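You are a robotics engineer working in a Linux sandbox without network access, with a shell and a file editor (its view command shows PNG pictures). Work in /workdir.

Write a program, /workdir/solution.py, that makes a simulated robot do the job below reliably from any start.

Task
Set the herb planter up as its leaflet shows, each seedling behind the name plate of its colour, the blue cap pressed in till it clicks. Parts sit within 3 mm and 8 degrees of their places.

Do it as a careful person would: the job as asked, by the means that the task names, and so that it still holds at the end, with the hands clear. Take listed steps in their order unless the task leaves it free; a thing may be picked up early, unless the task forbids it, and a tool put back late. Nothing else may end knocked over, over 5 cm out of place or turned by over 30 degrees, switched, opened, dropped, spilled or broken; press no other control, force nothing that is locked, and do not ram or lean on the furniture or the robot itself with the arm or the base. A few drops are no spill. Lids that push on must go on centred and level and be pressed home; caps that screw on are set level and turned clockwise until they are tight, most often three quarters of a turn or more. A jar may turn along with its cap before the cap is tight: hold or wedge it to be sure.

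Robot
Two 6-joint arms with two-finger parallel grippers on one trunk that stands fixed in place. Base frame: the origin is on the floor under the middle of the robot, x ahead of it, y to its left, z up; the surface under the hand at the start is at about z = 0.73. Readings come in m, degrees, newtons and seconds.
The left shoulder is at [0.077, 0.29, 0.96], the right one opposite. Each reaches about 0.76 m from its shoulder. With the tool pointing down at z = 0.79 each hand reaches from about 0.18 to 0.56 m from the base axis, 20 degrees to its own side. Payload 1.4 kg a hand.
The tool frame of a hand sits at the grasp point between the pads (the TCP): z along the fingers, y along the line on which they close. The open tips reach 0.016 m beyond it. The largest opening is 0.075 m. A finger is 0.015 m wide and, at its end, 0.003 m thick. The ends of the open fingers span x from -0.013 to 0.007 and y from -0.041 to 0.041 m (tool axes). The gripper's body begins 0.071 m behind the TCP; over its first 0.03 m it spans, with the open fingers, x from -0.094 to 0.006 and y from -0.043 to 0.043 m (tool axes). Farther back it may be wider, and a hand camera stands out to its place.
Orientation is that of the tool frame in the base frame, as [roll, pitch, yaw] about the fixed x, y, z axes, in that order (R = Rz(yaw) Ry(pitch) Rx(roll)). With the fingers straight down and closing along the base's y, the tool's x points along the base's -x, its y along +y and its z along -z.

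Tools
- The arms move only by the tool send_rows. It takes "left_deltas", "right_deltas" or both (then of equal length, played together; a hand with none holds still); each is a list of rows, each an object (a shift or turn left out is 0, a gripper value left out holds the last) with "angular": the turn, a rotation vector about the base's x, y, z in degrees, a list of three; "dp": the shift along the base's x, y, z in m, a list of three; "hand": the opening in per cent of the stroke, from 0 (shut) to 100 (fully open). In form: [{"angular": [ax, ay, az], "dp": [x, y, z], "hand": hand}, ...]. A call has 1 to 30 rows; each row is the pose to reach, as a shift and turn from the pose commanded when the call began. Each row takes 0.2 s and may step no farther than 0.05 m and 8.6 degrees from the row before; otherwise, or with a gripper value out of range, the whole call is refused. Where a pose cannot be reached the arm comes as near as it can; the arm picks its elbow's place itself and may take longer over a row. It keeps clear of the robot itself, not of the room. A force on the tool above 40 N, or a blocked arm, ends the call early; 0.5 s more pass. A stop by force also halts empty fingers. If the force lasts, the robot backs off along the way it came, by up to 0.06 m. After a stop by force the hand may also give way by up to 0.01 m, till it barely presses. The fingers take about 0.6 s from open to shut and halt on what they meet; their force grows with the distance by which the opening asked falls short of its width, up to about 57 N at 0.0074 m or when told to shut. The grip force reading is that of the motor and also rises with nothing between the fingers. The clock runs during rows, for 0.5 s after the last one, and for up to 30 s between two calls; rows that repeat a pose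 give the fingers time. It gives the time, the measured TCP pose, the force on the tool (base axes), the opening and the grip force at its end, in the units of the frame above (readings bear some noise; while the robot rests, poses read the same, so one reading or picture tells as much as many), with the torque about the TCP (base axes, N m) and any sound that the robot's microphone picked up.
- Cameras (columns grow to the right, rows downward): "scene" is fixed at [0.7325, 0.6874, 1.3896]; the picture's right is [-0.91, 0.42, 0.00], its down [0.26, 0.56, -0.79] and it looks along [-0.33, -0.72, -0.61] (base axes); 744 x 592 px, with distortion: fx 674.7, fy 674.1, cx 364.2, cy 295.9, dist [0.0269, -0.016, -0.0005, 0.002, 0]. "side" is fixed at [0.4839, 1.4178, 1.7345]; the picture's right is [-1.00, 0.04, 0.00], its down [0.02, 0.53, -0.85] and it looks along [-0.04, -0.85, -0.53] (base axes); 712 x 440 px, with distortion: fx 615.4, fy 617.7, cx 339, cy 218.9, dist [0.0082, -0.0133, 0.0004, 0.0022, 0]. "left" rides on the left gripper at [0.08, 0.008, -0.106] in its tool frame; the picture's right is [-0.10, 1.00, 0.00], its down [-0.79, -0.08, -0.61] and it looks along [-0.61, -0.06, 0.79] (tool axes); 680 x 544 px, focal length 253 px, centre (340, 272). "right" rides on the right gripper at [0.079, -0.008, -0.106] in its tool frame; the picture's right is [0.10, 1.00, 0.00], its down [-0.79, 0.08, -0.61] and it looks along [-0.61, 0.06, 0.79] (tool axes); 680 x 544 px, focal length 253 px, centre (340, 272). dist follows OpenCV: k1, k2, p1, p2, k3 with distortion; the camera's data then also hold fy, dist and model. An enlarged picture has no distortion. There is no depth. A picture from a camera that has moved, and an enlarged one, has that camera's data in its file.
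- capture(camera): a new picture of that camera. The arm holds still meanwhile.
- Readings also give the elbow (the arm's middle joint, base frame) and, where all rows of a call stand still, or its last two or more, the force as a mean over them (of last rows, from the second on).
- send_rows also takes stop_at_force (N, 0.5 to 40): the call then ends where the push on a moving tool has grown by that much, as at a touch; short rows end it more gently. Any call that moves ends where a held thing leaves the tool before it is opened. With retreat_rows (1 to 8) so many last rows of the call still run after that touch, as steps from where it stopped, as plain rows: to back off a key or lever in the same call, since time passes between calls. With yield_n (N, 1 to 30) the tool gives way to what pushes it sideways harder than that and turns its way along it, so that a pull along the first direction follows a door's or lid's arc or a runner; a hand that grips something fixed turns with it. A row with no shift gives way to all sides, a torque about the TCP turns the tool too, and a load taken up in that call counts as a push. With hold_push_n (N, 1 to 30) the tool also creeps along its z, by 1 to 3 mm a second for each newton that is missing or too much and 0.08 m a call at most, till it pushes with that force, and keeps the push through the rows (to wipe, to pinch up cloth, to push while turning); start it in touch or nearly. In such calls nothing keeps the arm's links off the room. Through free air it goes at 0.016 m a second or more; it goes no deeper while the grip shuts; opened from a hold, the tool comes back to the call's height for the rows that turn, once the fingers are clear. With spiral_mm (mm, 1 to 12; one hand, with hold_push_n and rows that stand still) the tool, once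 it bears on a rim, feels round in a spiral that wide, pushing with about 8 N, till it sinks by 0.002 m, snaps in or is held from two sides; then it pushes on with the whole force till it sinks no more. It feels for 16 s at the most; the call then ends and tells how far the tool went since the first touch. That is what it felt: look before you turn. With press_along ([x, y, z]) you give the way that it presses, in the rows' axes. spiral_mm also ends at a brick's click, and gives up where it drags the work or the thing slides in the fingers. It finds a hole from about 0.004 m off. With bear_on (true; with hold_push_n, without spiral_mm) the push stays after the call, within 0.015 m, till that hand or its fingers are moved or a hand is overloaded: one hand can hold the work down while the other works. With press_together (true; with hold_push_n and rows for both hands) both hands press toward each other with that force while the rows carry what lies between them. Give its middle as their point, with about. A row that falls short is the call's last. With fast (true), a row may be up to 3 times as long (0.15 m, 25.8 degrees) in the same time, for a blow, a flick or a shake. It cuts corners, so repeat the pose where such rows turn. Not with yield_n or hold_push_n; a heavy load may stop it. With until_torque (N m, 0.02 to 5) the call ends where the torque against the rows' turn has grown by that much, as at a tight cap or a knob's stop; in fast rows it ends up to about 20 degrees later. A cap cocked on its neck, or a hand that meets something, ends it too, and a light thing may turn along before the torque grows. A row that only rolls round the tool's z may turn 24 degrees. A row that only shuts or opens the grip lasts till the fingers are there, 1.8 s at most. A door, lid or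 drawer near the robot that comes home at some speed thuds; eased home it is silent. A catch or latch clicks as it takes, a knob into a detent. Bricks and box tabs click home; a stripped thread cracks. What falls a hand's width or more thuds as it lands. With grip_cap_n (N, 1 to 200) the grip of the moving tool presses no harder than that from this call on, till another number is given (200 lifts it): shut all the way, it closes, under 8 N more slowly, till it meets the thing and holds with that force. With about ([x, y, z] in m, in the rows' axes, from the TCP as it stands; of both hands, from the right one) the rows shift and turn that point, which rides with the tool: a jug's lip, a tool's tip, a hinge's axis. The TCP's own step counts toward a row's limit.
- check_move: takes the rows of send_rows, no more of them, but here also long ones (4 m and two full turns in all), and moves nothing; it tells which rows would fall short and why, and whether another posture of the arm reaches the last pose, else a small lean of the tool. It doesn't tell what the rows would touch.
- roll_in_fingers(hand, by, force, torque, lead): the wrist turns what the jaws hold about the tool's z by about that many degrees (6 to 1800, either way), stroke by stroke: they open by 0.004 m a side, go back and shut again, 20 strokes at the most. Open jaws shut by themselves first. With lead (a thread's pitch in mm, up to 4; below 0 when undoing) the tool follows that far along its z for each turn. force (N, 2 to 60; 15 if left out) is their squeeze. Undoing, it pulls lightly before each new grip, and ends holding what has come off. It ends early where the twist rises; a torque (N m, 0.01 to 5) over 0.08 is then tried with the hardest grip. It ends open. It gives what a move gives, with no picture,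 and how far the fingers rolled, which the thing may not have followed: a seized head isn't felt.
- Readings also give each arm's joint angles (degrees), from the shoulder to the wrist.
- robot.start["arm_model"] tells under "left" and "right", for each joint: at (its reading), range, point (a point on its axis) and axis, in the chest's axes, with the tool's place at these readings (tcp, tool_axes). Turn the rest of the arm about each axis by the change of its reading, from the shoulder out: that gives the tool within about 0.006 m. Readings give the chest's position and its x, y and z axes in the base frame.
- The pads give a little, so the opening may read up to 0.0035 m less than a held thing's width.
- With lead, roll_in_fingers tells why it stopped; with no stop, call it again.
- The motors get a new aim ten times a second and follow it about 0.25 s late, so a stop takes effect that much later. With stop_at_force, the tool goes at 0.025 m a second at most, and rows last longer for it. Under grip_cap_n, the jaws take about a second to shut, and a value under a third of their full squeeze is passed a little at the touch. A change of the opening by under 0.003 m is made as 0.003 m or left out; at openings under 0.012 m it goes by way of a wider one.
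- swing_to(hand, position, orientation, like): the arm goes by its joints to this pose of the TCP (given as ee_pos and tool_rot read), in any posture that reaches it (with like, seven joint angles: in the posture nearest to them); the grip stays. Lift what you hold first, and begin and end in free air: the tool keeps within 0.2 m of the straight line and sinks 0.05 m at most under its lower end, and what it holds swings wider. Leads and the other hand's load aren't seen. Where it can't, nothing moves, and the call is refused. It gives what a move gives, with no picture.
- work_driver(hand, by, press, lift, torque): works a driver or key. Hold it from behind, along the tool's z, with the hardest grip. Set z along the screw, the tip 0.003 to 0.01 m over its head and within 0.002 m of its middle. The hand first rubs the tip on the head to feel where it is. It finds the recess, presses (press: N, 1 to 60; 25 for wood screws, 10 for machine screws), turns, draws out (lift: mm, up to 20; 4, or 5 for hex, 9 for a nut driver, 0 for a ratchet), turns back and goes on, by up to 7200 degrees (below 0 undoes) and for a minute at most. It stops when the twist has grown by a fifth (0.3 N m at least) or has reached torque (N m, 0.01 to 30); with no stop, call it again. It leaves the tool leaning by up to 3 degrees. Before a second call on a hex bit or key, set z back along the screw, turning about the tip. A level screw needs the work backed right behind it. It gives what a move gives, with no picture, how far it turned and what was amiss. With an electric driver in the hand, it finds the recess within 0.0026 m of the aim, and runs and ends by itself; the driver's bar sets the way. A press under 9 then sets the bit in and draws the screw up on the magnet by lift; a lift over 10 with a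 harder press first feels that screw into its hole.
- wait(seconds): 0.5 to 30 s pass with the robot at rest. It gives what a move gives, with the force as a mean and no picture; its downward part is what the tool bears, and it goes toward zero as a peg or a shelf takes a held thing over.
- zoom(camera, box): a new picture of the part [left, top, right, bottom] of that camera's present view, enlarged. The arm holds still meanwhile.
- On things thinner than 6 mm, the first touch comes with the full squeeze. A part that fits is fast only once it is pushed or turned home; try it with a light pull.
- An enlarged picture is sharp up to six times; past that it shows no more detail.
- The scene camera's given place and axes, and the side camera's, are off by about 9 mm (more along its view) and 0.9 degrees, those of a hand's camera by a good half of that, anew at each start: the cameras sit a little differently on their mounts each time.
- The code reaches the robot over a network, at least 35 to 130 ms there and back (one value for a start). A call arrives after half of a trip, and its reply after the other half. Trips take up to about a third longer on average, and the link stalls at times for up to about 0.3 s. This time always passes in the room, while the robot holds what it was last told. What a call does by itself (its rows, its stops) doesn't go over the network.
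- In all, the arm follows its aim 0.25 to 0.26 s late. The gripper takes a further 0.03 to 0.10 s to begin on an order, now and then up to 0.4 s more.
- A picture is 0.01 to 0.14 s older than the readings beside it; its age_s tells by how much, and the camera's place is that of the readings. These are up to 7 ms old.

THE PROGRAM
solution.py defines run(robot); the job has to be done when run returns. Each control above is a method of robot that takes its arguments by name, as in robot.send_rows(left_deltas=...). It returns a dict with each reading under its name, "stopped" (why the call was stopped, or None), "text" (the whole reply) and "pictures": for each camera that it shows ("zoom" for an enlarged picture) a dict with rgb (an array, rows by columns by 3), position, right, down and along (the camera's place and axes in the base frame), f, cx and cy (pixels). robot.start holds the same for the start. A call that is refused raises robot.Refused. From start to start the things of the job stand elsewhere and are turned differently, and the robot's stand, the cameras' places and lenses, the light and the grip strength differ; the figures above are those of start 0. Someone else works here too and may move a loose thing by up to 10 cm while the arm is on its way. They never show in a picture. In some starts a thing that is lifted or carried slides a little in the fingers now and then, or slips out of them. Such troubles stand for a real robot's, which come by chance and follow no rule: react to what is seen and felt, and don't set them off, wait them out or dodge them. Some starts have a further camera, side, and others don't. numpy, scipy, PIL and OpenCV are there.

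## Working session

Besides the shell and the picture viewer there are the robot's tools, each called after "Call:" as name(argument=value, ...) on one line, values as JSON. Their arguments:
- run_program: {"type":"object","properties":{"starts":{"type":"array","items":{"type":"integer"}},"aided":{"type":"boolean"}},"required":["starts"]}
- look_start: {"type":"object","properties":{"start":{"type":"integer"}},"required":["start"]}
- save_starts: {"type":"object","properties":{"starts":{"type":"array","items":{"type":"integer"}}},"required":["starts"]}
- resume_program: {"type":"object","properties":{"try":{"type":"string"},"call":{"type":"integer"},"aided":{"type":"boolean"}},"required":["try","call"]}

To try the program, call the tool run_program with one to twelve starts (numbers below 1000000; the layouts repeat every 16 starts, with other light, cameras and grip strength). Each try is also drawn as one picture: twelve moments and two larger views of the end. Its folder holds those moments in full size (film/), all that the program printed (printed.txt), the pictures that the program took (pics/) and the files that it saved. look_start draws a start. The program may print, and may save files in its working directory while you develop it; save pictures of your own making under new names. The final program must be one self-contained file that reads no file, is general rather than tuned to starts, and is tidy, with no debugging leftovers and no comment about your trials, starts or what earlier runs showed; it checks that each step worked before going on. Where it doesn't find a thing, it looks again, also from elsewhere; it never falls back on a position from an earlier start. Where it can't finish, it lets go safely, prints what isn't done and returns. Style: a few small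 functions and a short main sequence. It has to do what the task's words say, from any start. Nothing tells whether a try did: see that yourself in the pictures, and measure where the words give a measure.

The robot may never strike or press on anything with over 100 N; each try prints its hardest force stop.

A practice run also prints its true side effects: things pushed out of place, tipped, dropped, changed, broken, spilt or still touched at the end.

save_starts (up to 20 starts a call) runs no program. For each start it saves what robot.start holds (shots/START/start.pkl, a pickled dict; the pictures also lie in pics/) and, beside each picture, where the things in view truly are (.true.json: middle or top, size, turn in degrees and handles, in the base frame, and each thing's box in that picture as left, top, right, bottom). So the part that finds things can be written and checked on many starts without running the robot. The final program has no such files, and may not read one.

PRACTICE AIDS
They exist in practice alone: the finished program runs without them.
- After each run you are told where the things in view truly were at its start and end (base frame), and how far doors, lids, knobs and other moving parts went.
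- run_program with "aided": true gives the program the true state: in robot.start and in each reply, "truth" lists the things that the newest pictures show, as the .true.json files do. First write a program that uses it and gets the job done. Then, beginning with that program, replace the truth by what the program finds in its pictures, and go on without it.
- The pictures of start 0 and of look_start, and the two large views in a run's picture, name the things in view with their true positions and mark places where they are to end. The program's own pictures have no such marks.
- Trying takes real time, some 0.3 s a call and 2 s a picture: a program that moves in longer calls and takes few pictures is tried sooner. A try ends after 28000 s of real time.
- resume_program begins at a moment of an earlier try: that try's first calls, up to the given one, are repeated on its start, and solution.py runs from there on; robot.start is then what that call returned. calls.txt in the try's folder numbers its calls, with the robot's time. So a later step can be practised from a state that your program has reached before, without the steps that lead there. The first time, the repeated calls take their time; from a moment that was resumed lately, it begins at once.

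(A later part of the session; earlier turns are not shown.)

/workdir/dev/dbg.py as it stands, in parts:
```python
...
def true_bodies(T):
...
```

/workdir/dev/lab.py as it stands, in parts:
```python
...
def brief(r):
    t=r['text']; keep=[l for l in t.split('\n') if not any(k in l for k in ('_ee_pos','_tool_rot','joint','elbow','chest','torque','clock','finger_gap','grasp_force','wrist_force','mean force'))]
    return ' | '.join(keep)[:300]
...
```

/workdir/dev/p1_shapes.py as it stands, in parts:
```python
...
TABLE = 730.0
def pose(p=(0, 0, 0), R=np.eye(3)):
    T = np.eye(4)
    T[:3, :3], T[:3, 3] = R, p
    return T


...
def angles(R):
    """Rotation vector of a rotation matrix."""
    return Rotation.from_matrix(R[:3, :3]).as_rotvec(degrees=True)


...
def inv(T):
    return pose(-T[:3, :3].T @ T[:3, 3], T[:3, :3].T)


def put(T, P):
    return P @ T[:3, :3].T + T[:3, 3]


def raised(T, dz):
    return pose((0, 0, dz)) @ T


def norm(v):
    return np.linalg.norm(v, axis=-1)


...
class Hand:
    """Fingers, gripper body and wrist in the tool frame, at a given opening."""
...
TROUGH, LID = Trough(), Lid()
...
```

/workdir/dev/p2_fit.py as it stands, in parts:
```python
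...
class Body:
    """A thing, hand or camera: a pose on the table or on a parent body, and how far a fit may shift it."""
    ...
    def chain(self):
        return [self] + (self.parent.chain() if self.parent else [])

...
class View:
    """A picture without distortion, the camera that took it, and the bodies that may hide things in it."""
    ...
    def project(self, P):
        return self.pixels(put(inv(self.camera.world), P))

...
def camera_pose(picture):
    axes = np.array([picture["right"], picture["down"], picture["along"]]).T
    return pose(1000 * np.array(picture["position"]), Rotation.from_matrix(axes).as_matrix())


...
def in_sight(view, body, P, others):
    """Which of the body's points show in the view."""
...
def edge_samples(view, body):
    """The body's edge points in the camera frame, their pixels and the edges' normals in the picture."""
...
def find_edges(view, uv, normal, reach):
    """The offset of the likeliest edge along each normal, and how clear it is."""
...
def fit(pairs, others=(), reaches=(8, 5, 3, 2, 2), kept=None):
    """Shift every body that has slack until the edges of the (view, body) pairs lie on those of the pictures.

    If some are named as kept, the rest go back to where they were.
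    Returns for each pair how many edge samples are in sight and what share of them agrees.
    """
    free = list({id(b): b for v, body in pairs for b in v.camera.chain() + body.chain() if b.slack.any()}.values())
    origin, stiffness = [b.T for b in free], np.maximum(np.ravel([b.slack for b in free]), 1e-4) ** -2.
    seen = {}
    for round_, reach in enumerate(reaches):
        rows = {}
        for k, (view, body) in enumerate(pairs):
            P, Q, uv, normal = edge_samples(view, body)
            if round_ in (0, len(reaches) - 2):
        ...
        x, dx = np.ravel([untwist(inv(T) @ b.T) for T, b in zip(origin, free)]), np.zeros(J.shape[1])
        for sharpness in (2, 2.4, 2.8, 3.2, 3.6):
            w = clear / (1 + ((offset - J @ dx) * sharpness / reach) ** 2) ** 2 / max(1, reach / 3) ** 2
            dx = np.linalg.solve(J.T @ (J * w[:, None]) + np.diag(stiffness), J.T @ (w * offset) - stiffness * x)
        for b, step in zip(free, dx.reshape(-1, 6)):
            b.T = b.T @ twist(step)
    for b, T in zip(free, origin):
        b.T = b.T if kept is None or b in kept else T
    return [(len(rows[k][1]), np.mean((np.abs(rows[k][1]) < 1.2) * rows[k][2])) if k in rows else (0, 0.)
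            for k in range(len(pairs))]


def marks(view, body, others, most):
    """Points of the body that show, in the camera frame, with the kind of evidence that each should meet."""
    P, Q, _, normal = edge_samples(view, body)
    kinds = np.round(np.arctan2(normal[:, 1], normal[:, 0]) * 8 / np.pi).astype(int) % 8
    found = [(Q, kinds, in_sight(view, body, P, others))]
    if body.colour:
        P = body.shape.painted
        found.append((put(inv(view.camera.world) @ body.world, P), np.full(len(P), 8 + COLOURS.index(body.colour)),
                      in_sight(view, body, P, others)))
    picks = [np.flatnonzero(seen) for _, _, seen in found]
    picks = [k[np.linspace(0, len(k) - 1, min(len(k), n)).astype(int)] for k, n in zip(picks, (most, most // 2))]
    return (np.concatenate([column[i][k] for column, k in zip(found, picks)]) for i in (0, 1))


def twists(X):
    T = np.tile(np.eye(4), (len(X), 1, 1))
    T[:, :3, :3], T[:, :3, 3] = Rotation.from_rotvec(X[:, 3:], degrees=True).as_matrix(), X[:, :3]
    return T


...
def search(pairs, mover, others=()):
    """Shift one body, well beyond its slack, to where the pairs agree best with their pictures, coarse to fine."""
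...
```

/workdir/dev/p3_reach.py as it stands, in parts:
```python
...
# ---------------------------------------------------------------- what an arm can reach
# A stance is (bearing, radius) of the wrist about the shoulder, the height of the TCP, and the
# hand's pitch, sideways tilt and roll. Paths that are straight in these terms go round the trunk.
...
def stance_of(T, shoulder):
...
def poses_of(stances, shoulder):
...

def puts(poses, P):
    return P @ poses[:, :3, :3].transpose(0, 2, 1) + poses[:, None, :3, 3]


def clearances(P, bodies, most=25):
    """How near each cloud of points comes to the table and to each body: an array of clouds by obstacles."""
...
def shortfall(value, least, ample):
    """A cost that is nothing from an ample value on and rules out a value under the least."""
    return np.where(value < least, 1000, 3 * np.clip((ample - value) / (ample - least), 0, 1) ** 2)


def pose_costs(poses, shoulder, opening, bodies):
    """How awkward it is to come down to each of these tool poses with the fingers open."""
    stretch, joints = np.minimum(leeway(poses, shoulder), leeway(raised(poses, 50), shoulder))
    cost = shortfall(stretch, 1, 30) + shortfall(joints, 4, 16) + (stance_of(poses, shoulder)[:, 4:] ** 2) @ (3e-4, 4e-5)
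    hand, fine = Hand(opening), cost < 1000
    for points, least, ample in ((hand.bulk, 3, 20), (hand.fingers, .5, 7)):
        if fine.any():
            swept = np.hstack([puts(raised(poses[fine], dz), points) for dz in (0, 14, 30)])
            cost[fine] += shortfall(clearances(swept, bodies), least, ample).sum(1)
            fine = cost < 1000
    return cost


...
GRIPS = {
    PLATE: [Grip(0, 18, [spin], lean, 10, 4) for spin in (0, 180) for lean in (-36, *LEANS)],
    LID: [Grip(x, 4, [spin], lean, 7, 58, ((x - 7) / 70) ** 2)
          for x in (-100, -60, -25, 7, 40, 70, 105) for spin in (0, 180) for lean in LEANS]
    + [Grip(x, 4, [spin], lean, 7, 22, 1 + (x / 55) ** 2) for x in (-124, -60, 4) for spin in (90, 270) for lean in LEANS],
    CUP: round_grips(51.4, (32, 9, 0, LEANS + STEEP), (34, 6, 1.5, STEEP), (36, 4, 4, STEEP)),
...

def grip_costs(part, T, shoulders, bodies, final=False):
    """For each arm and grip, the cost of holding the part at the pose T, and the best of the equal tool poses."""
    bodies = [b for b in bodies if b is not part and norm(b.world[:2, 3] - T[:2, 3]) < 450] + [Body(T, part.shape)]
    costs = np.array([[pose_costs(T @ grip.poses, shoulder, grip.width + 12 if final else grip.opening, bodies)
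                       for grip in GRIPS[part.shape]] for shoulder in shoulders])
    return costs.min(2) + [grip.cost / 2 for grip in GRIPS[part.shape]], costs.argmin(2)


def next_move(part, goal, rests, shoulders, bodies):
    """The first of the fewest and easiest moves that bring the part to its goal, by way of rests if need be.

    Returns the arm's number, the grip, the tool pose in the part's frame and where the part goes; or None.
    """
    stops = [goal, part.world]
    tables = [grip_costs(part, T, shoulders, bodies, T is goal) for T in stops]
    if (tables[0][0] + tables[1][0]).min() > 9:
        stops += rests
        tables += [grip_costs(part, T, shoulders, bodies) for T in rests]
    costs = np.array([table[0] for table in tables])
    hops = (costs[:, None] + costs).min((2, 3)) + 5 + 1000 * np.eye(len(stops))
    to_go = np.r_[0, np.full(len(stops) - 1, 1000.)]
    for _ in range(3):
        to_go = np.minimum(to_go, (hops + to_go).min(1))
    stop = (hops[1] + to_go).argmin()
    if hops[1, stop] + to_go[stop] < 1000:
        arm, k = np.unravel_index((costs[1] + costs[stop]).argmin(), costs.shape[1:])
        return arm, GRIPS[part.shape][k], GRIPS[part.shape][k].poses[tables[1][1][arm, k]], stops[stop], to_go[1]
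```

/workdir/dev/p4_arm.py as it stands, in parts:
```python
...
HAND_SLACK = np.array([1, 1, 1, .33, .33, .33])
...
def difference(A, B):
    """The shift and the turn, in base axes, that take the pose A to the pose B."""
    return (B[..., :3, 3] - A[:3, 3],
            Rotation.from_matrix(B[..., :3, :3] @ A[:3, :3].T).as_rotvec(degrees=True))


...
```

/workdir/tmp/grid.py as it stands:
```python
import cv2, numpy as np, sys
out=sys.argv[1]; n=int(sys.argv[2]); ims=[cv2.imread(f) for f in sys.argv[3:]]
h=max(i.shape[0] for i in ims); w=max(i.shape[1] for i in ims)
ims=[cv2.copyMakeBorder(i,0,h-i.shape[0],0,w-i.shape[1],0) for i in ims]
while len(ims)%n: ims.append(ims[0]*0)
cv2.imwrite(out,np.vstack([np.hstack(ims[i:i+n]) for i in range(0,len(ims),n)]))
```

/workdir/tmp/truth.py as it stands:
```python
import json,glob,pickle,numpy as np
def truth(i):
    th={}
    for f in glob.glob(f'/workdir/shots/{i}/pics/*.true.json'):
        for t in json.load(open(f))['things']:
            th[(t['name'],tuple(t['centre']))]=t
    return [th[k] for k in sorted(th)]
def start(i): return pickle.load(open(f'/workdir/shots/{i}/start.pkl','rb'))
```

View /workdir/tmp/a.png

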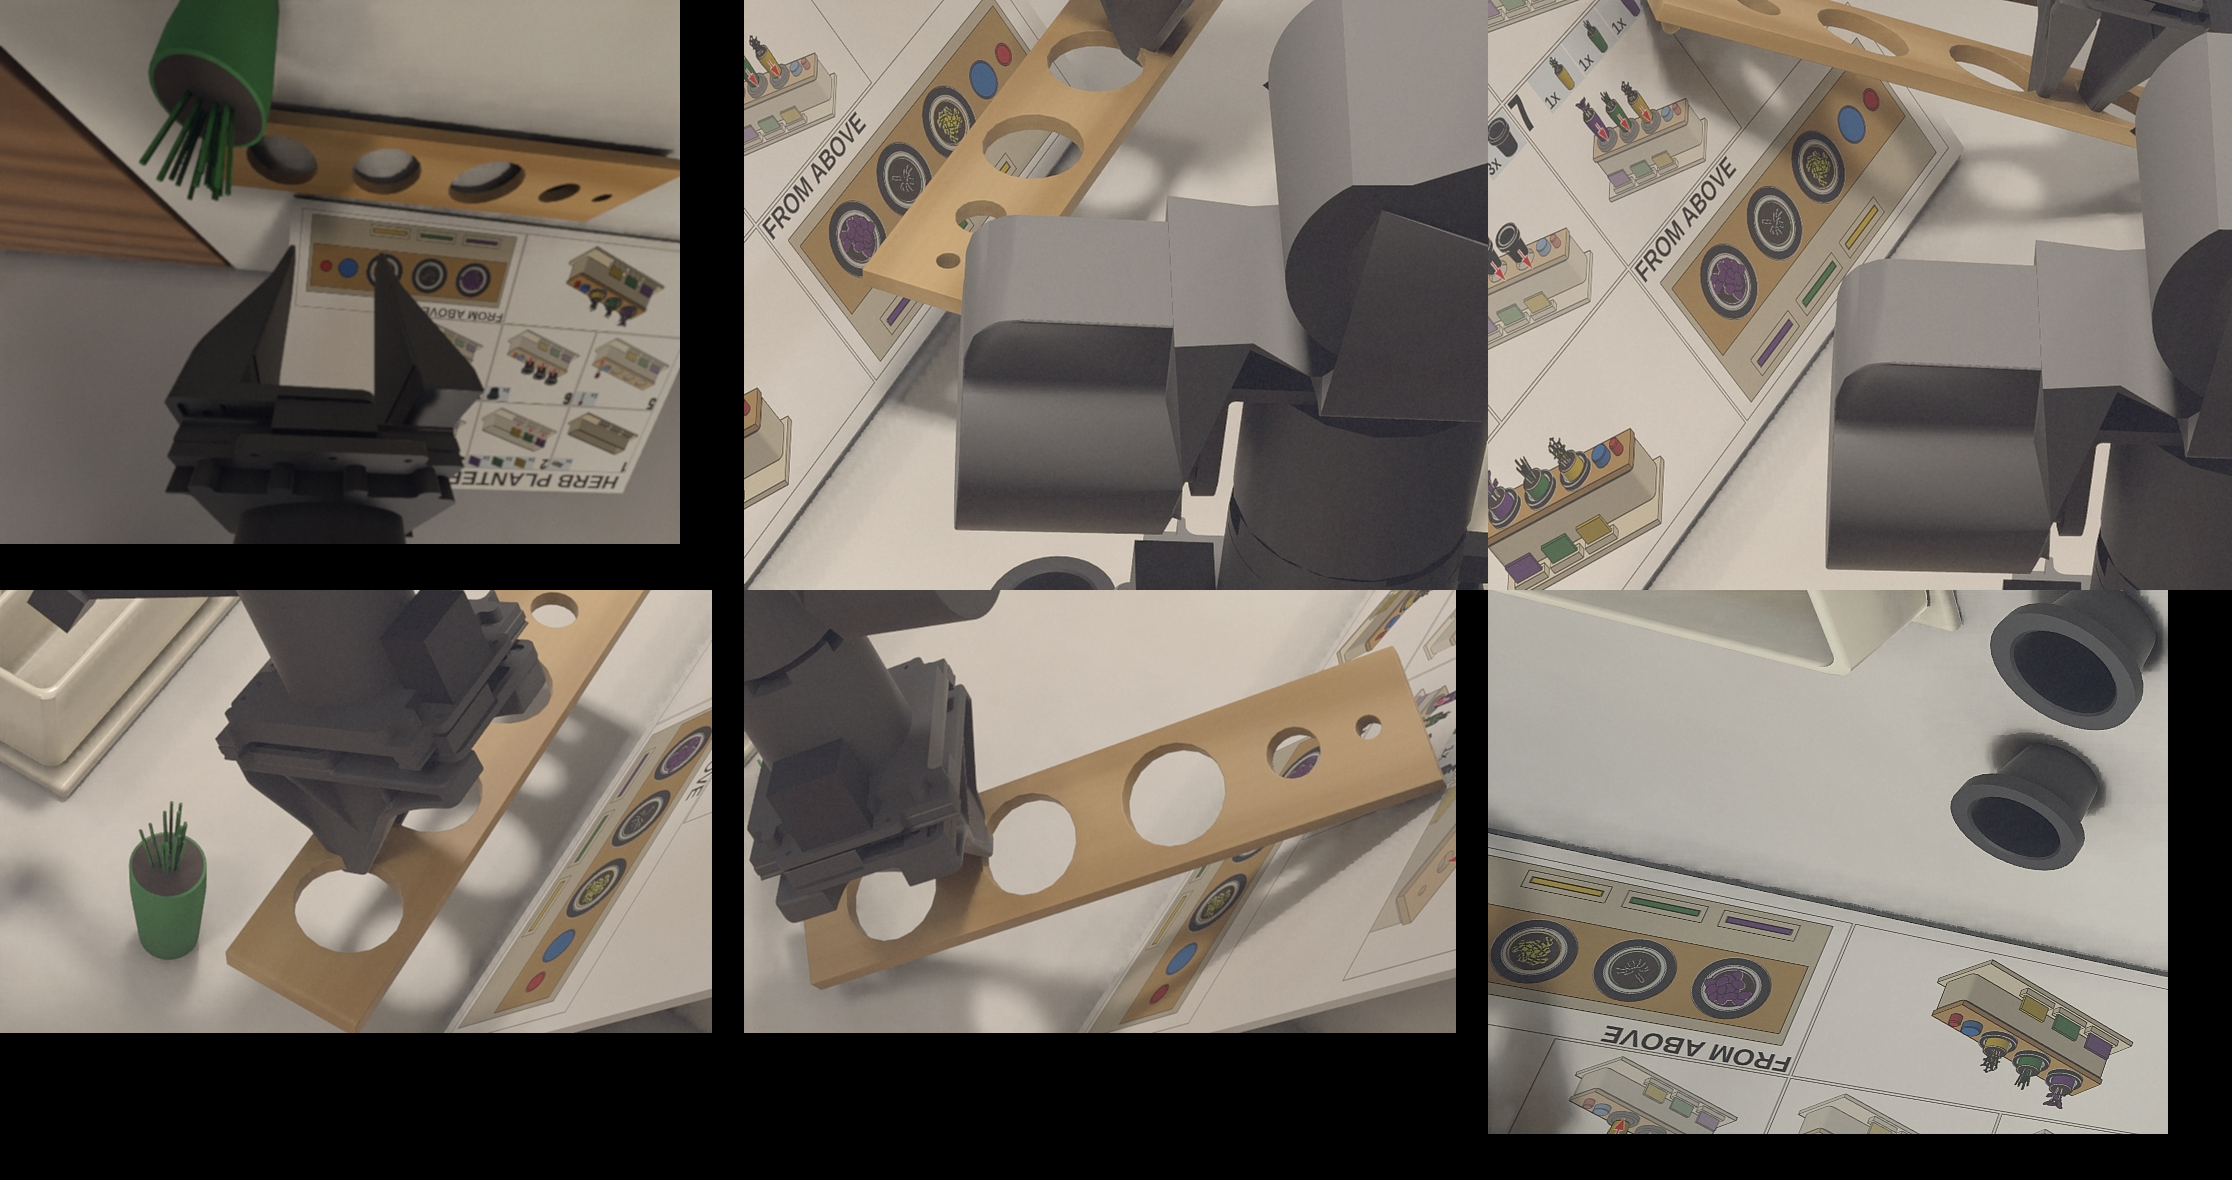

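```bash
cd /workdir; cat > tmp/rp1.py <<'E'
import sys,json,time; sys.path[:0]=['/workdir/dev','/workdir/tmp']
from lab import *
from truth import truth
def load(f):
    j=json.load(open(f+'.json')); j['rgb']=cv2.imread(f+'.png')[:,:,::-1].copy(); return j
if __name__=='__main__':
    B=dbg.true_bodies(truth(7))
    M=pose((79,-8,-106),np.array([[.1,1,0],[-.79,.08,-.61],[-.61,.06,.79]]).T); M[:3,:3]=Rotation.from_matrix(M[:3,:3]).as_matrix()
    for f in ('093','097','100'):
      p=load(f'runs/016_start7/pics/{f}_right')
      for sl in (6,10,15):
        hand=Body(camera_pose(p)@inv(M),Hand(46),slack=sl*HAND_SLACK); cam=Body(M,parent=hand); v=View(p,cam,[hand]); h=hand.T.copy()
        pairs=[(v,b) for b in B]
        search(pairs,hand,B); s=fit(pairs,B,(6,4,3,2,2))
        print(f,sl,np.r_[difference(h,hand.T)],[(b.name[:8],n,round(float(q),2)) for b,(n,q) in zip(B,s) if n>20])
E
python3 tmp/rp1.py; python3 -c "
import cv2
im=cv2.imread('runs/016_start7/lid2_scene.png')[0:110,130:330]
cv2.imwrite('tmp/a.png',cv2.resize(im,None,fx=4,fy=4,interpolation=cv2.INTER_CUBIC))"
```

```text
093 6 [-2.7  8.1  5.5 -0.2 -4.2  0.3] [('chives s', 56, 0.93), ('planter ', 227, 0.85)]
093 10 [-2.7  8.1  5.5 -0.2 -4.2  0.3] [('chives s', 56, 0.93), ('planter ', 227, 0.86)]
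093 15 [-2.7  8.1  5.5 -0.2 -4.2  0.3] [('chives s', 56, 0.93), ('planter ', 227, 0.85)]
097 6 [12.3 14.1 30.6  0.6 -7.7 -0. ] [('chives s', 46, 0.73), ('planter ', 231, 0.88)]
097 10 [12.4 14.1 30.5  0.6 -7.7 -0. ] [('chives s', 45, 0.75), ('planter ', 231, 0.87)]
097 15 [13.6 13.6 29.2  1.2 -8.   0.5] [('chives s', 44, 0.99), ('planter ', 228, 0.83)]
100 6 [-8.4  5.9  1.2 -0.7 -3.4  0.3] [('chives s', 80, 0.8), ('planter ', 213, 0.8)]
100 10 [-8.4  5.9  1.2 -0.7 -3.4  0.3] [('chives s', 80, 0.79), ('planter ', 213, 0.81)]
100 15 [-8.4  5.9  1.2 -0.7 -3.4  0.3] [('chives s', 80, 0.8), ('planter ', 213, 0.8)]
```

View /workdir/tmp/a.png

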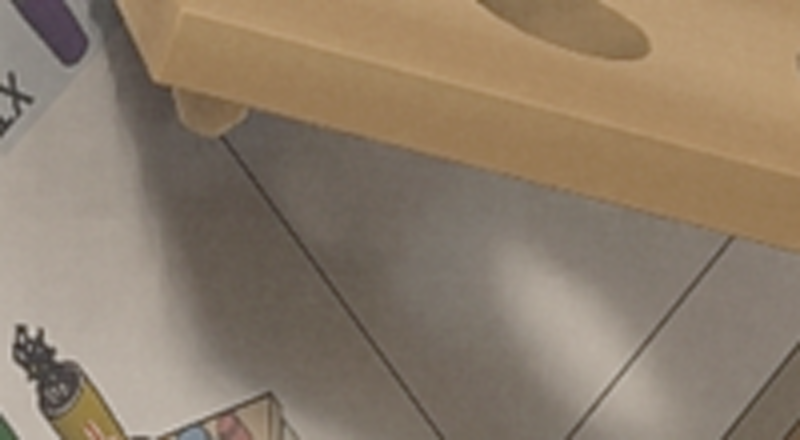

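```bash
cd /workdir; for f in 093_right 094_zoom 097_right 098_zoom 100_right 101_zoom 106_right; do python3 -c "
import json;j=json.load(open('runs/016_start7/pics/$f.json'));print('$f',j['position'],j['along'],j['f'],j['cx'],j['cy'],j.get('age_s'))"; done; sed -n 72,92p runs/016_start7/calls.txt | tr '\n' ';'; python3 tmp/grid.py tmp/a.png 2 runs/016_start7/pics/094_zoom.png runs/016_start7/pics/097_right.png
```

```text
093_right [0.5199, -0.1284, 0.8539] [0.9346, 0.0424, -0.3533] 253.2 340.0 272.0 0.035
094_zoom [0.5191, -0.1285, 0.8528] [0.9333, 0.0419, -0.3567] 601.1 333.4 478.0 0.021
097_right [0.5177, -0.1303, 0.83] [0.9118, 0.0332, -0.409] 253.2 340.0 272.0 0.029
098_zoom [0.5176, -0.1301, 0.8327] [0.9121, 0.033, -0.4086] 585.1 352.2 397.9 0.049
100_right [0.5216, -0.1305, 0.8304] [0.9183, 0.0404, -0.3938] 253.2 340.0 272.0 0.034
101_zoom [0.5217, -0.1304, 0.8304] [0.9185, 0.0406, -0.3934] 590.6 344.8 392.7 0.02
106_right [0.5168, -0.1325, 0.8424] [0.9075, 0.033, -0.4187] 253.2 340.0 272.0 0.052
72 92.7 s capture;73 92.8 s zoom;74 95.4 s send_rows;75 97.2 s send_rows;76 101.9 s send_rows;77 107.1 s send_rows;78 107.2 s capture;79 107.3 s zoom;80 108.9 s send_rows;81 109.0 s capture;82 109.2 s zoom;83 110.6 s send_rows;84 110.7 s capture;85 110.8 s zoom;86 112.2 s send_rows;87 114.4 s send_rows;88 115.8 s send_rows;89 115.9 s capture;90 116.0 s zoom;91 117.6 s send_rows;92 117.7 s capture;
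```

View /workdir/tmp/a.png

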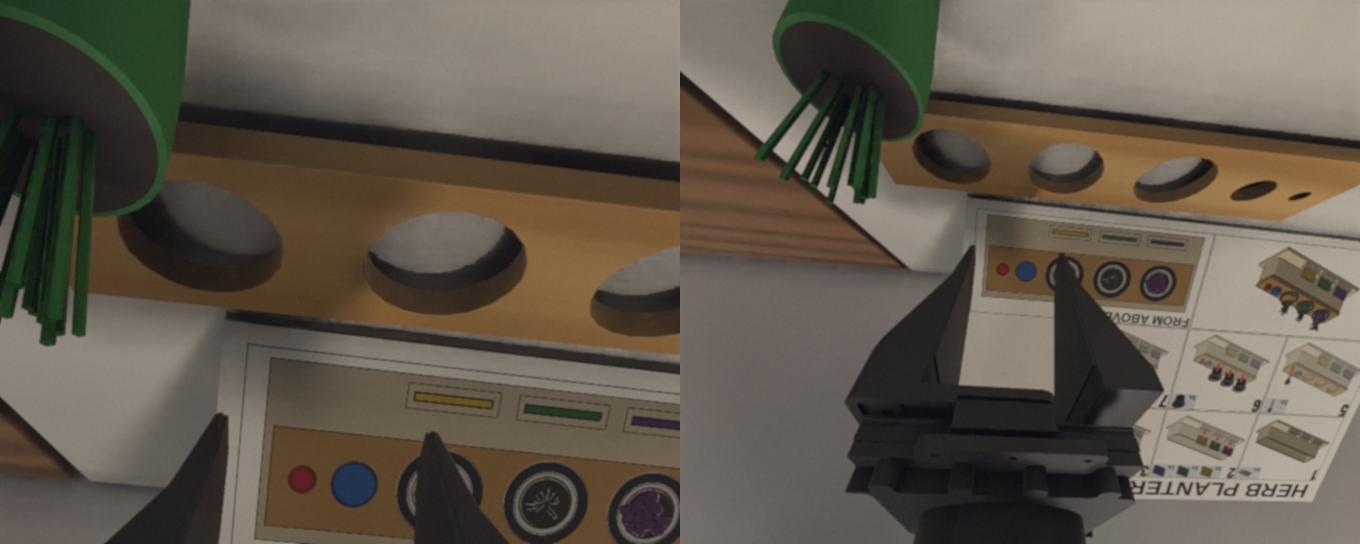

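```bash
cd /workdir; cat tmp/errfit.py
```

```text
import sys,pickle,time; sys.path[:0]=['/workdir/dev','/workdir/tmp']
from dbg import *
from truth import truth
run=sys.argv[1]; L=pickle.load(open(f'runs/{run}/log.pkl','rb'))
B=true_bodies(truth(int(run.split('start')[1])%16)); O=B; B=[b for b in B if b.shape not in(JAR,RACK)]
ims=[]; bad=[]; out=[]; pairs=[]; t0=time.time()
for h in('left','right'):
    Z=[l for l in L if l['cam']==h and l['tag']=='fz']
    base=Body(np.eye(4)); cam=Body(inv(tool(Z[0]['read'],h))@camera_pose(Z[0]['pic']),parent=base,slack=[4,4,7,.3,.3,.3]); M0=cam.T
    ps=[(View(l['pic'],cam),Body(np.eye(4),Hand(l['read'][h+'_finger_gap']*1000),base)) for l in Z]
    search(ps,cam); q=fit(ps,reaches=(4,3,2,2)); best=sum(a[1] for a in q),cam.T
    M=cam.T=best[1]; ims.append(cv2.resize(draw(ps[0][0],[ps[0][1]]),(500,400),interpolation=cv2.INTER_AREA)); print(h,'mount',untwist(inv(M0)@M).round(2),best[0]/2)
    err=np.eye(4)
    for l in L:
        if l['cam']!=h or l['tag']=='fz': continue
        Tr=camera_pose(l['pic'])@inv(M0); Tr=tool(l['read'],h)
        hand=Body(Tr,Hand(l['read'][h+'_finger_gap']*1000),slack=[6,6,6,2,2,2]); v=View(l['pic'],Body(M,parent=hand),[hand])
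        search([(v,b) for b in B],hand,O)
        q=fit([(v,b) for b in B],O,(4,3,2,2)); n=sum(a for a,b in q); g=sum(a*b for a,b in q)/max(n,1)
        print(round(g,2),end=' ')
        if g>.45: err=inv(Tr)@hand.T; pairs+=[(v,b) for b in B]; out.append((h,l,hand,Tr))
        else: print('bad',h,n,round(g,2),end='; '); bad.append(draw(v,B,1.5)[100:600,100:850])
print(time.time()-t0)
for b in B: b.slack=np.array([.4,.4,.2 if b.shape in(PLATE,STICK) else 0,*([2,2] if b.shape in(PLATE,STICK) else [0,0]),.4])
fit(pairs,O,(3,2,2))
res=[]
for h,l,hand,Tr in out:
    e=np.r_[hand.T[:3,3]-Tr[:3,3],angles(inv(Tr)@hand.T)]
    res.append((h,l['tag'],l['read'][h+'_joint angles'],Tr,hand.T,l['read'][h+'_wrist_force']))
    if len(sys.argv)>2 and h=='left': print(h[0],l['tag'],np.round(l['read'][h+'_joint angles']).astype(int),e.round(1))
pickle.dump(res,open(f'tmp/err_{run}.pkl','wb'))

if bad: cv2.imwrite('tmp/a.png',np.vstack([np.hstack(ims+[ims[0]*0]),np.hstack([bad[0],bad[-1]])]))
```

```bash
cd /workdir; ls tmp/err_*; for r in 007_start15 007_start23; do python3 tmp/errfit.py $r | tail -1 | cut -c1-100; done; cat > tmp/errm.py <<'E'
import sys,pickle,glob; sys.path[:0]=['/workdir/dev','/workdir/tmp']
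from lab import *
from scipy.optimize import least_squares
def st(T,sh):
    s=stance_of(T,sh); s[...,2]=T[...,2,3]-T[...,2,:3]@WRIST_TO_TCP; return s
def po(s,sh):
    T=poses_of(s[None],sh)[0]; T[2,3]+=T[2,:3]@WRIST_TO_TCP; return T
for f in sorted(glob.glob('tmp/err_007*.pkl')):
    R=pickle.load(open(f,'rb'))
    for h in('left','right'):
        D=[(r[3],r[4]) for r in R if r[0]==h]; sh=np.array([60,300 if h=='left' else -300,960.])
        A=[];Bm=[];C=[]
        for r0,t0 in D:
            for r1,t1 in D:
                if r0 is r1: continue
                A.append(np.r_[difference(t1,pose(r1[:3,3]+t0[:3,3]-r0[:3,3],r1[:3,:3]@r0[:3,:3].T@t0[:3,:3]))])
                Bm.append(np.r_[difference(t1,po(st(r1,sh)+st(t0,sh)-st(r0,sh),sh))])
                C.append(np.r_[difference(t1,r1@inv(r0)@t0)])
        rms=lambda a:np.sqrt(np.mean(np.square(a),0))
        off=np.array([st(t,sh)-st(r,sh) for r,t in D])
        print(f[-11:-4],h,len(D),'now',rms(A),'stance',rms(Bm),'tool',rms(C),'| off',off.mean(0),off.std(0))
E
python3 tmp/errm.py
```

```text
tmp/err_007_start15.pkl
tmp/err_007_start23.pkl
0.72 0.84 0.79 0.72 0.73 0.75 0.74 0.76 0.76 0.64 0.71 0.68 0.76 0.62 0.7 0.72 0.72 0.78 0.74 0.72 0
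0.89 0.85 0.93 0.88 0.81 0.81 0.9 0.9 0.84 0.88 0.88 0.8 0.82 0.89 0.83 0.89 0.85 0.85 0.85 0.84 0.8
start15 left 28 now [1.4 1.4 2.1 0.7 0.5 0.3] stance [1.4 1.6 2.  0.4 0.2 0.3] tool [1.5 1.5 2.  0.7 0.5 0.3] | off [-0.6 -1.3 -2.  -0.5 -1.2  0. ] [0.2 0.7 1.3 0.2 0.3 0.3]
start15 right 28 now [1.7 2.3 1.7 0.7 0.8 0.4] stance [1.6 2.2 1.6 0.6 0.4 0.4] tool [2.  2.3 1.7 0.7 0.8 0.4] | off [ 0.2  1.7 -2.8  1.   1.2 -0. ] [0.3 0.9 1.1 0.3 0.4 0.3]
start23 left 28 now [1.5 1.5 1.6 0.4 0.4 0.4] stance [1.5 1.5 1.5 0.4 0.3 0.4] tool [1.4 1.4 1.5 0.4 0.4 0.4] | off [-0.   1.7 -2.4  0.9 -0.1 -0.6] [0.1 0.6 1.  0.3 0.2 0.2]
start23 right 28 now [1.4 2.4 2.9 1.8 1.4 0.4] stance [1.5 3.1 1.2 0.5 0.4 0.3] tool [3.5 3.2 2.5 1.8 1.4 0.4] | off [ 1.4 -7.3  0.2 -3.1  1.9  0.3] [0.3 1.3 0.8 0.2 0.3 0.3]
```

```bash
cd /workdir
python3 - <<'E'
s=open('/workdir/dev/p3_reach.py').read()
a=s.index('# A stance is'); b=s.index('def puts(')
s=s[:a]+'''# A stance is the bearing, radius and height of the wrist about the shoulder, and the hand's pitch,
# sideways tilt and roll. Paths that are straight in these terms go round the trunk.

UPPER_ARM, FOREARM, WRIST_LINK, WRIST_TO_TCP = 264, 252.3, 73.7, np.array([44, 0, 166.7])


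def stance_of(T, shoulder):
    x, z = T[..., :3, 0], T[..., :3, 2]
    wrist = T[..., :3, 3] - T[..., :3, :3] @ WRIST_TO_TCP - shoulder
    bearing = np.arctan2(wrist[..., 1], wrist[..., 0])
    c, s = np.cos(bearing), np.sin(bearing)
    pitch = np.arctan2(z[..., 0] * c + z[..., 1] * s, z[..., 2]) % (2 * np.pi)
    unrolled = np.stack([np.cos(pitch) * c, np.cos(pitch) * s, -np.sin(pitch)], -1)
    roll = np.arctan2((np.cross(unrolled, x) * z).sum(-1), (unrolled * x).sum(-1))
    tilt = np.arcsin(np.clip(z[..., 0] * s - z[..., 1] * c, -1, 1))
    return np.stack([np.degrees(bearing), norm(wrist[..., :2]), wrist[..., 2], *np.degrees([pitch, tilt, roll])], -1)


def poses_of(stances, shoulder):
    bearing, radius, height = np.radians(stances[:, 0]), stances[:, 1], stances[:, 2]
    T = np.tile(np.eye(4), (len(stances), 1, 1))
    R = Rotation.from_euler("z", bearing[:, None]) * Rotation.from_euler("YXZ", stances[:, 3:], degrees=True)
    T[:, :3, :3] = R.as_matrix()
    T[:, :3, 3] = shoulder + R.apply(WRIST_TO_TCP) + np.c_[radius * np.cos(bearing), radius * np.sin(bearing), height]
    return T


def leeway(stances):
    """How many mm the arm could still stretch in these stances, and how many degrees its joints have left."""
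    _, radius, height, pitch, tilt, roll = np.moveaxis(stances, -1, 0)
    out, up = radius - 20 - WRIST_LINK * np.sin(np.radians(pitch)), height - WRIST_LINK * np.cos(np.radians(pitch))
    span = np.hypot(out, up)
    bend = np.arccos(np.clip((span ** 2 - UPPER_ARM ** 2 - FOREARM ** 2) / (2 * UPPER_ARM * FOREARM), -1, 1))
    lift = np.arctan2(out, up) - np.arctan2(FOREARM * np.sin(bend), UPPER_ARM + FOREARM * np.cos(bend))
    wrist = pitch - np.degrees(lift + bend) - 13.8
    return UPPER_ARM + FOREARM - span, np.min([88 - abs(wrist), 70 - abs(tilt), 118 - abs(roll), (radius - 185) / 3], 0)


'''+s[b:]
s=s.replace('''def pose_costs(poses, shoulder, opening, bodies):''','''def pose_costs(poses, arm, opening, bodies):''')
s=s.replace('''    stretch, joints = np.minimum(leeway(poses, shoulder), leeway(raised(poses, 50), shoulder))
    cost = shortfall(stretch, 1, 30) + shortfall(joints, 4, 16) + (stance_of(poses, shoulder)[:, 4:] ** 2) @ (3e-4, 4e-5)''',
'''    stances = arm.stance(poses)
    stretch, joints = np.minimum(leeway(stances), leeway(stances + (0, 0, 50, 0, 0, 0)))
    cost = shortfall(stretch, 3, 30) + shortfall(joints, 4, 16) + stances[:, 4:] ** 2 @ (3e-4, 4e-5)''')
s=s.replace('shoulders','arms').replace('pose_costs(T @ grip.poses, shoulder,','pose_costs(T @ grip.poses, arm,').replace('for shoulder in arms]','for arm in arms]')
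s=s.replace("Returns the arm's number,","Returns the arm,").replace("return arm, GRIPS","return arms[arm], GRIPS")
open('/workdir/dev/p3_reach.py','w').write(s)
E
cat > dev/p4_arm.py <<'E'
from p3_reach import *
# ---------------------------------------------------------------- moving and looking with an arm

HAND_SLACK = np.array([1, 1, 1, .33, .33, .33])


class Trouble(Exception):
    """A step did not work out."""


def blend(A, B, n=12):
    """Poses along the straight way from A to B."""
    s = np.linspace(0, 1, n)[:, None]
    path = twists(np.c_[A[:3, 3] + s * (B - A)[:3, 3], s * angles(B[:3, :3] @ A[:3, :3].T)])
    path[:, :3, :3] = path[:, :3, :3] @ A[:3, :3]
    return path


def difference(A, B):
    """The shift and the turn, in base axes, that take the pose A to the pose B."""
    return (B[..., :3, 3] - A[:3, 3],
            Rotation.from_matrix(B[..., :3, :3] @ A[:3, :3].T).as_rotvec(degrees=True))


def paced(path, step):
    """Poses of the path, one for each row, that start and end gently and are at most a step apart."""
    gaps = [max(norm(shift) / step, norm(spin) / 7) for shift, spin in map(difference, path, path[1:])]
    way, picked, at = np.r_[0, np.cumsum(gaps)] + np.arange(len(path)) * 1e-9, [], 0
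    while at < way[-1] - 1e-6 or not picked:
        at = min(way[-1], at + min(1, .3 + .6 * at, .15 + .5 * (way[-1] - at)))
        k = min(np.interp(at, way, range(len(path))), len(path) - 1.000001)
        picked.append(blend(path[int(k)], path[int(k) + 1], 101)[round(100 * (k % 1))])
    return np.array(picked)


def box_round(view, point, span):
    """A box of the picture's shape, inside it, that shows so many mm round the point."""
    depth = max(put(inv(view.camera.world), point)[2], 30)
    half = view.size / 2 * np.clip(span * view.f / depth / view.size[0], 1 / 6, 1)
    middle = np.clip(view.project(point) + .5, half, view.size - half)
    return [float(v) for v in (*(middle - half), *(middle + half))]


class Arm:
    """One arm. Its hand's true stance is the one its motors read plus an offset, which each look sets right."""

    def __init__(self, robot, side, things):
        self.robot, self.side, self.things, self.held = robot, side, things, None
        self.shoulder = np.array([60, 300 if side == "left" else -300, 960.])
        self.hand, self.offset, self.doubt, self.read = Body(None), np.zeros(6), 7, None
        self.note(robot.start)
        self.camera = Body(inv(self.read) @ camera_pose(robot.start["pictures"][side]), parent=self.hand)

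    def stance(self, T):
        return stance_of(T, self.shoulder) - self.offset

    def poses(self, stances):
        return poses_of(np.array(stances) + self.offset, self.shoulder)

    def note(self, reply):
        """Take in the readings of a reply. Returns how far the hand has moved since the last ones."""
        R = Rotation.from_euler("xyz", reply[self.side + "_tool_rot"], degrees=True).as_matrix()
        read = pose(1000 * np.array(reply[self.side + "_ee_pos"]), R)
        shift, spin = difference(read if self.read is None else self.read, read)
        self.doubt = min(max(self.doubt, 4), self.doubt + norm(shift) / 70 + norm(spin) / 20)
        self.read, self.gap = read, 1000 * reply[self.side + "_finger_gap"]
        self.hand.T, self.hand.shape = self.poses([stance_of(read, self.shoulder)])[0], Hand(self.gap)
        return norm(shift)

    def correct(self):
        """Keep what a fit has found out about the hand's pose."""
        self.offset = stance_of(self.hand.T, self.shoulder) - stance_of(self.read, self.shoulder)

    def send(self, poses, opening=None, **options):
        """Play these tool poses as the rows of one call."""
        shifts, spins = difference(self.read, poses_of(self.stance(np.array(poses)), self.shoulder))
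        rows = [{"dp": list(np.round(shift / 1000, 6)), "angular": list(np.round(spin, 3))} for shift, spin in zip(shifts, spins)]
        if opening is not None:
            rows = [{**row, "hand": float(np.clip(opening / .75, 0, 100))} for row in rows]
        reply = self.robot.send_rows(**{self.side + "_deltas": rows}, **options)
        self.note(reply)
        return reply

    def follow(self, path, step=35, **options):
        poses = paced(path, step)
        for rows in np.array_split(poses, (len(poses) + 29) // 30):
            if self.send(rows, **options)["stopped"]:
                raise Trouble("the arm was stopped on its way")

    def move(self, T, step=15, **options):
        self.follow(blend(self.hand.T, T), step, **options)

    def run_up(self, T):
        """A pose a little above and beside this one. Coming from there, every joint's friction acts the same way."""
        return self.poses([self.stance(T) + (.6, 1, 11, 0, 1.7, 2.4)])[0]

    def settle(self, T, **options):
        """Come down to a near pose by way of its run-up."""
        via = self.run_up(T)
        return self.send([*paced(blend(self.hand.T, via), 20), via, *blend(via, T, 9)[[3, 6, 7, 8]]], **options)

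    def fingers(self, opening, **options):
        return self.send([self.hand.T] * 2, opening, **options)

    def route(self, T, bodies):
        """The lowest clear way up, round the trunk and down to the pose."""
        points = np.vstack([self.hand.shape.skin] + ([put(self.held.T, self.held.shape.skin)] if self.held else []))
        ends, best = np.array([self.hand.T, T]), None
        for height in np.arange(ends[:, 2, 3].min(), TABLE + 300, 15):
            start, end = self.stance(ends)
            tops = self.stance(np.array([raised(E, max(height - E[2, 3], 0)) for E in ends]))
            stances = np.vstack([np.linspace(a, b, n, endpoint=False) for a, b, n in
                                 ((start, tops[0], 6), (*tops, 40), (tops[1], end, 6))])
            least = min(20, *leeway(np.array([start, end]))[0])
            for _ in range(4):
                stances[1:, 1] -= np.clip(least - leeway(stances[1:])[0], 0, None)
            path = np.vstack([self.poses(stances), [T]])
            room = clearances(puts(path[6:47], points), [b for b in bodies if b is not self.held]).min()
            if not best or room > best[0] + 1:
                best = room, path
            if room > 18:
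                break
        return best[1]

    def travel(self, T, bodies, **options):
        self.follow(np.vstack([self.route(self.run_up(T), bodies), [T]]), **options)

    def view(self, box=None, white=None):
        """A picture of the hand's camera, taken at rest."""
        for _ in range(5):
            reply = self.robot.zoom(camera=self.side, box=box) if box else self.robot.capture(camera=self.side)
            if self.note(reply) < .35:
                break
            self.note(self.robot.wait(seconds=1))
        return View(reply["pictures"]["zoom" if box else self.side], self.camera, [self.hand], white)

    def calibrate(self):
        """Find how the camera really sits on its mount, from the fingers' edges at two openings."""
        pairs, mount = [], Body(self.camera.T, slack=(3, 3, 6, .4, .4, .4))
        for opening in (26, 75):
            self.fingers(opening)
            view = self.view([240., 190., 440., 350.])
            view.camera, view.hiders = mount, []
            pairs.append((view, Body(np.eye(4), self.hand.shape)))
        search(pairs, mount)
        fit(pairs)
        self.camera.T = mount.T

    def look(self, subjects=(), focus=None, span=170):
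        """Take pictures, set the hand's pose right and refit the subjects. Returns the pictures."""
        views = [self.view()]
        if focus is not None:
            views.append(self.view(box_round(views[0], focus, span), views[0].white))
        standing = [b for b in self.things if self.hand not in b.chain()]
        if self.doubt > 2:
            self.hand.slack = self.doubt * HAND_SLACK
            search([(views[0], b) for b in standing], self.hand, self.things)
            fit([(views[0], b) for b in standing], self.things, (4, 3, 2), [self.hand])
        self.hand.slack, self.doubt = min(self.doubt, 2) * HAND_SLACK, .7
        pairs = [(view, b) for view in views for b in standing]
        fit(pairs, self.things, (7, 5, 3, 2, 2), [self.hand, *subjects])
        doubtful = [b for b in subjects if agreement(views, b, self.things) < .7]
        for body in doubtful:
            search([(view, body) for view in views], body, self.things)
        if doubtful:
            fit(pairs, self.things, (4, 3, 2, 2), [self.hand, *subjects])
        self.correct()
        self.views = views  #dbg
        return views
E
python3 - <<'E'
s=open('/workdir/dev/p2_fit.py').read()
s=s.replace('''    If some are named as kept, the rest go back to where they were.
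    Returns for each pair how many edge samples are in sight and what share of them agrees.
''','''    If some are named as kept, the rest go back to where they were.
''')
a=s.index('    return [(len(rows[k][1])'); b=s.index('def marks(')
s=s[:a]+'''

def agreement(views, body, others):
    """How well the body's edges in sight lie on those of the pictures: about 1 if it is there, under 0.4 if not."""
    hits = []
    for view in views:
        P, _, uv, normal = edge_samples(view, body)
        seen = in_sight(view, body, P, others)
        if seen.any():
            offset, clear = find_edges(view, uv[seen], normal[seen], 2)
            hits += list((np.abs(offset) < 1.2) * clear)
    return sum(hits) / (len(hits) + 3) / (.6 if body.shape is TROUGH else .9)


'''+s[b:]
open('/workdir/dev/p2_fit.py','w').write(s)
E
```

```text
(no output)
```

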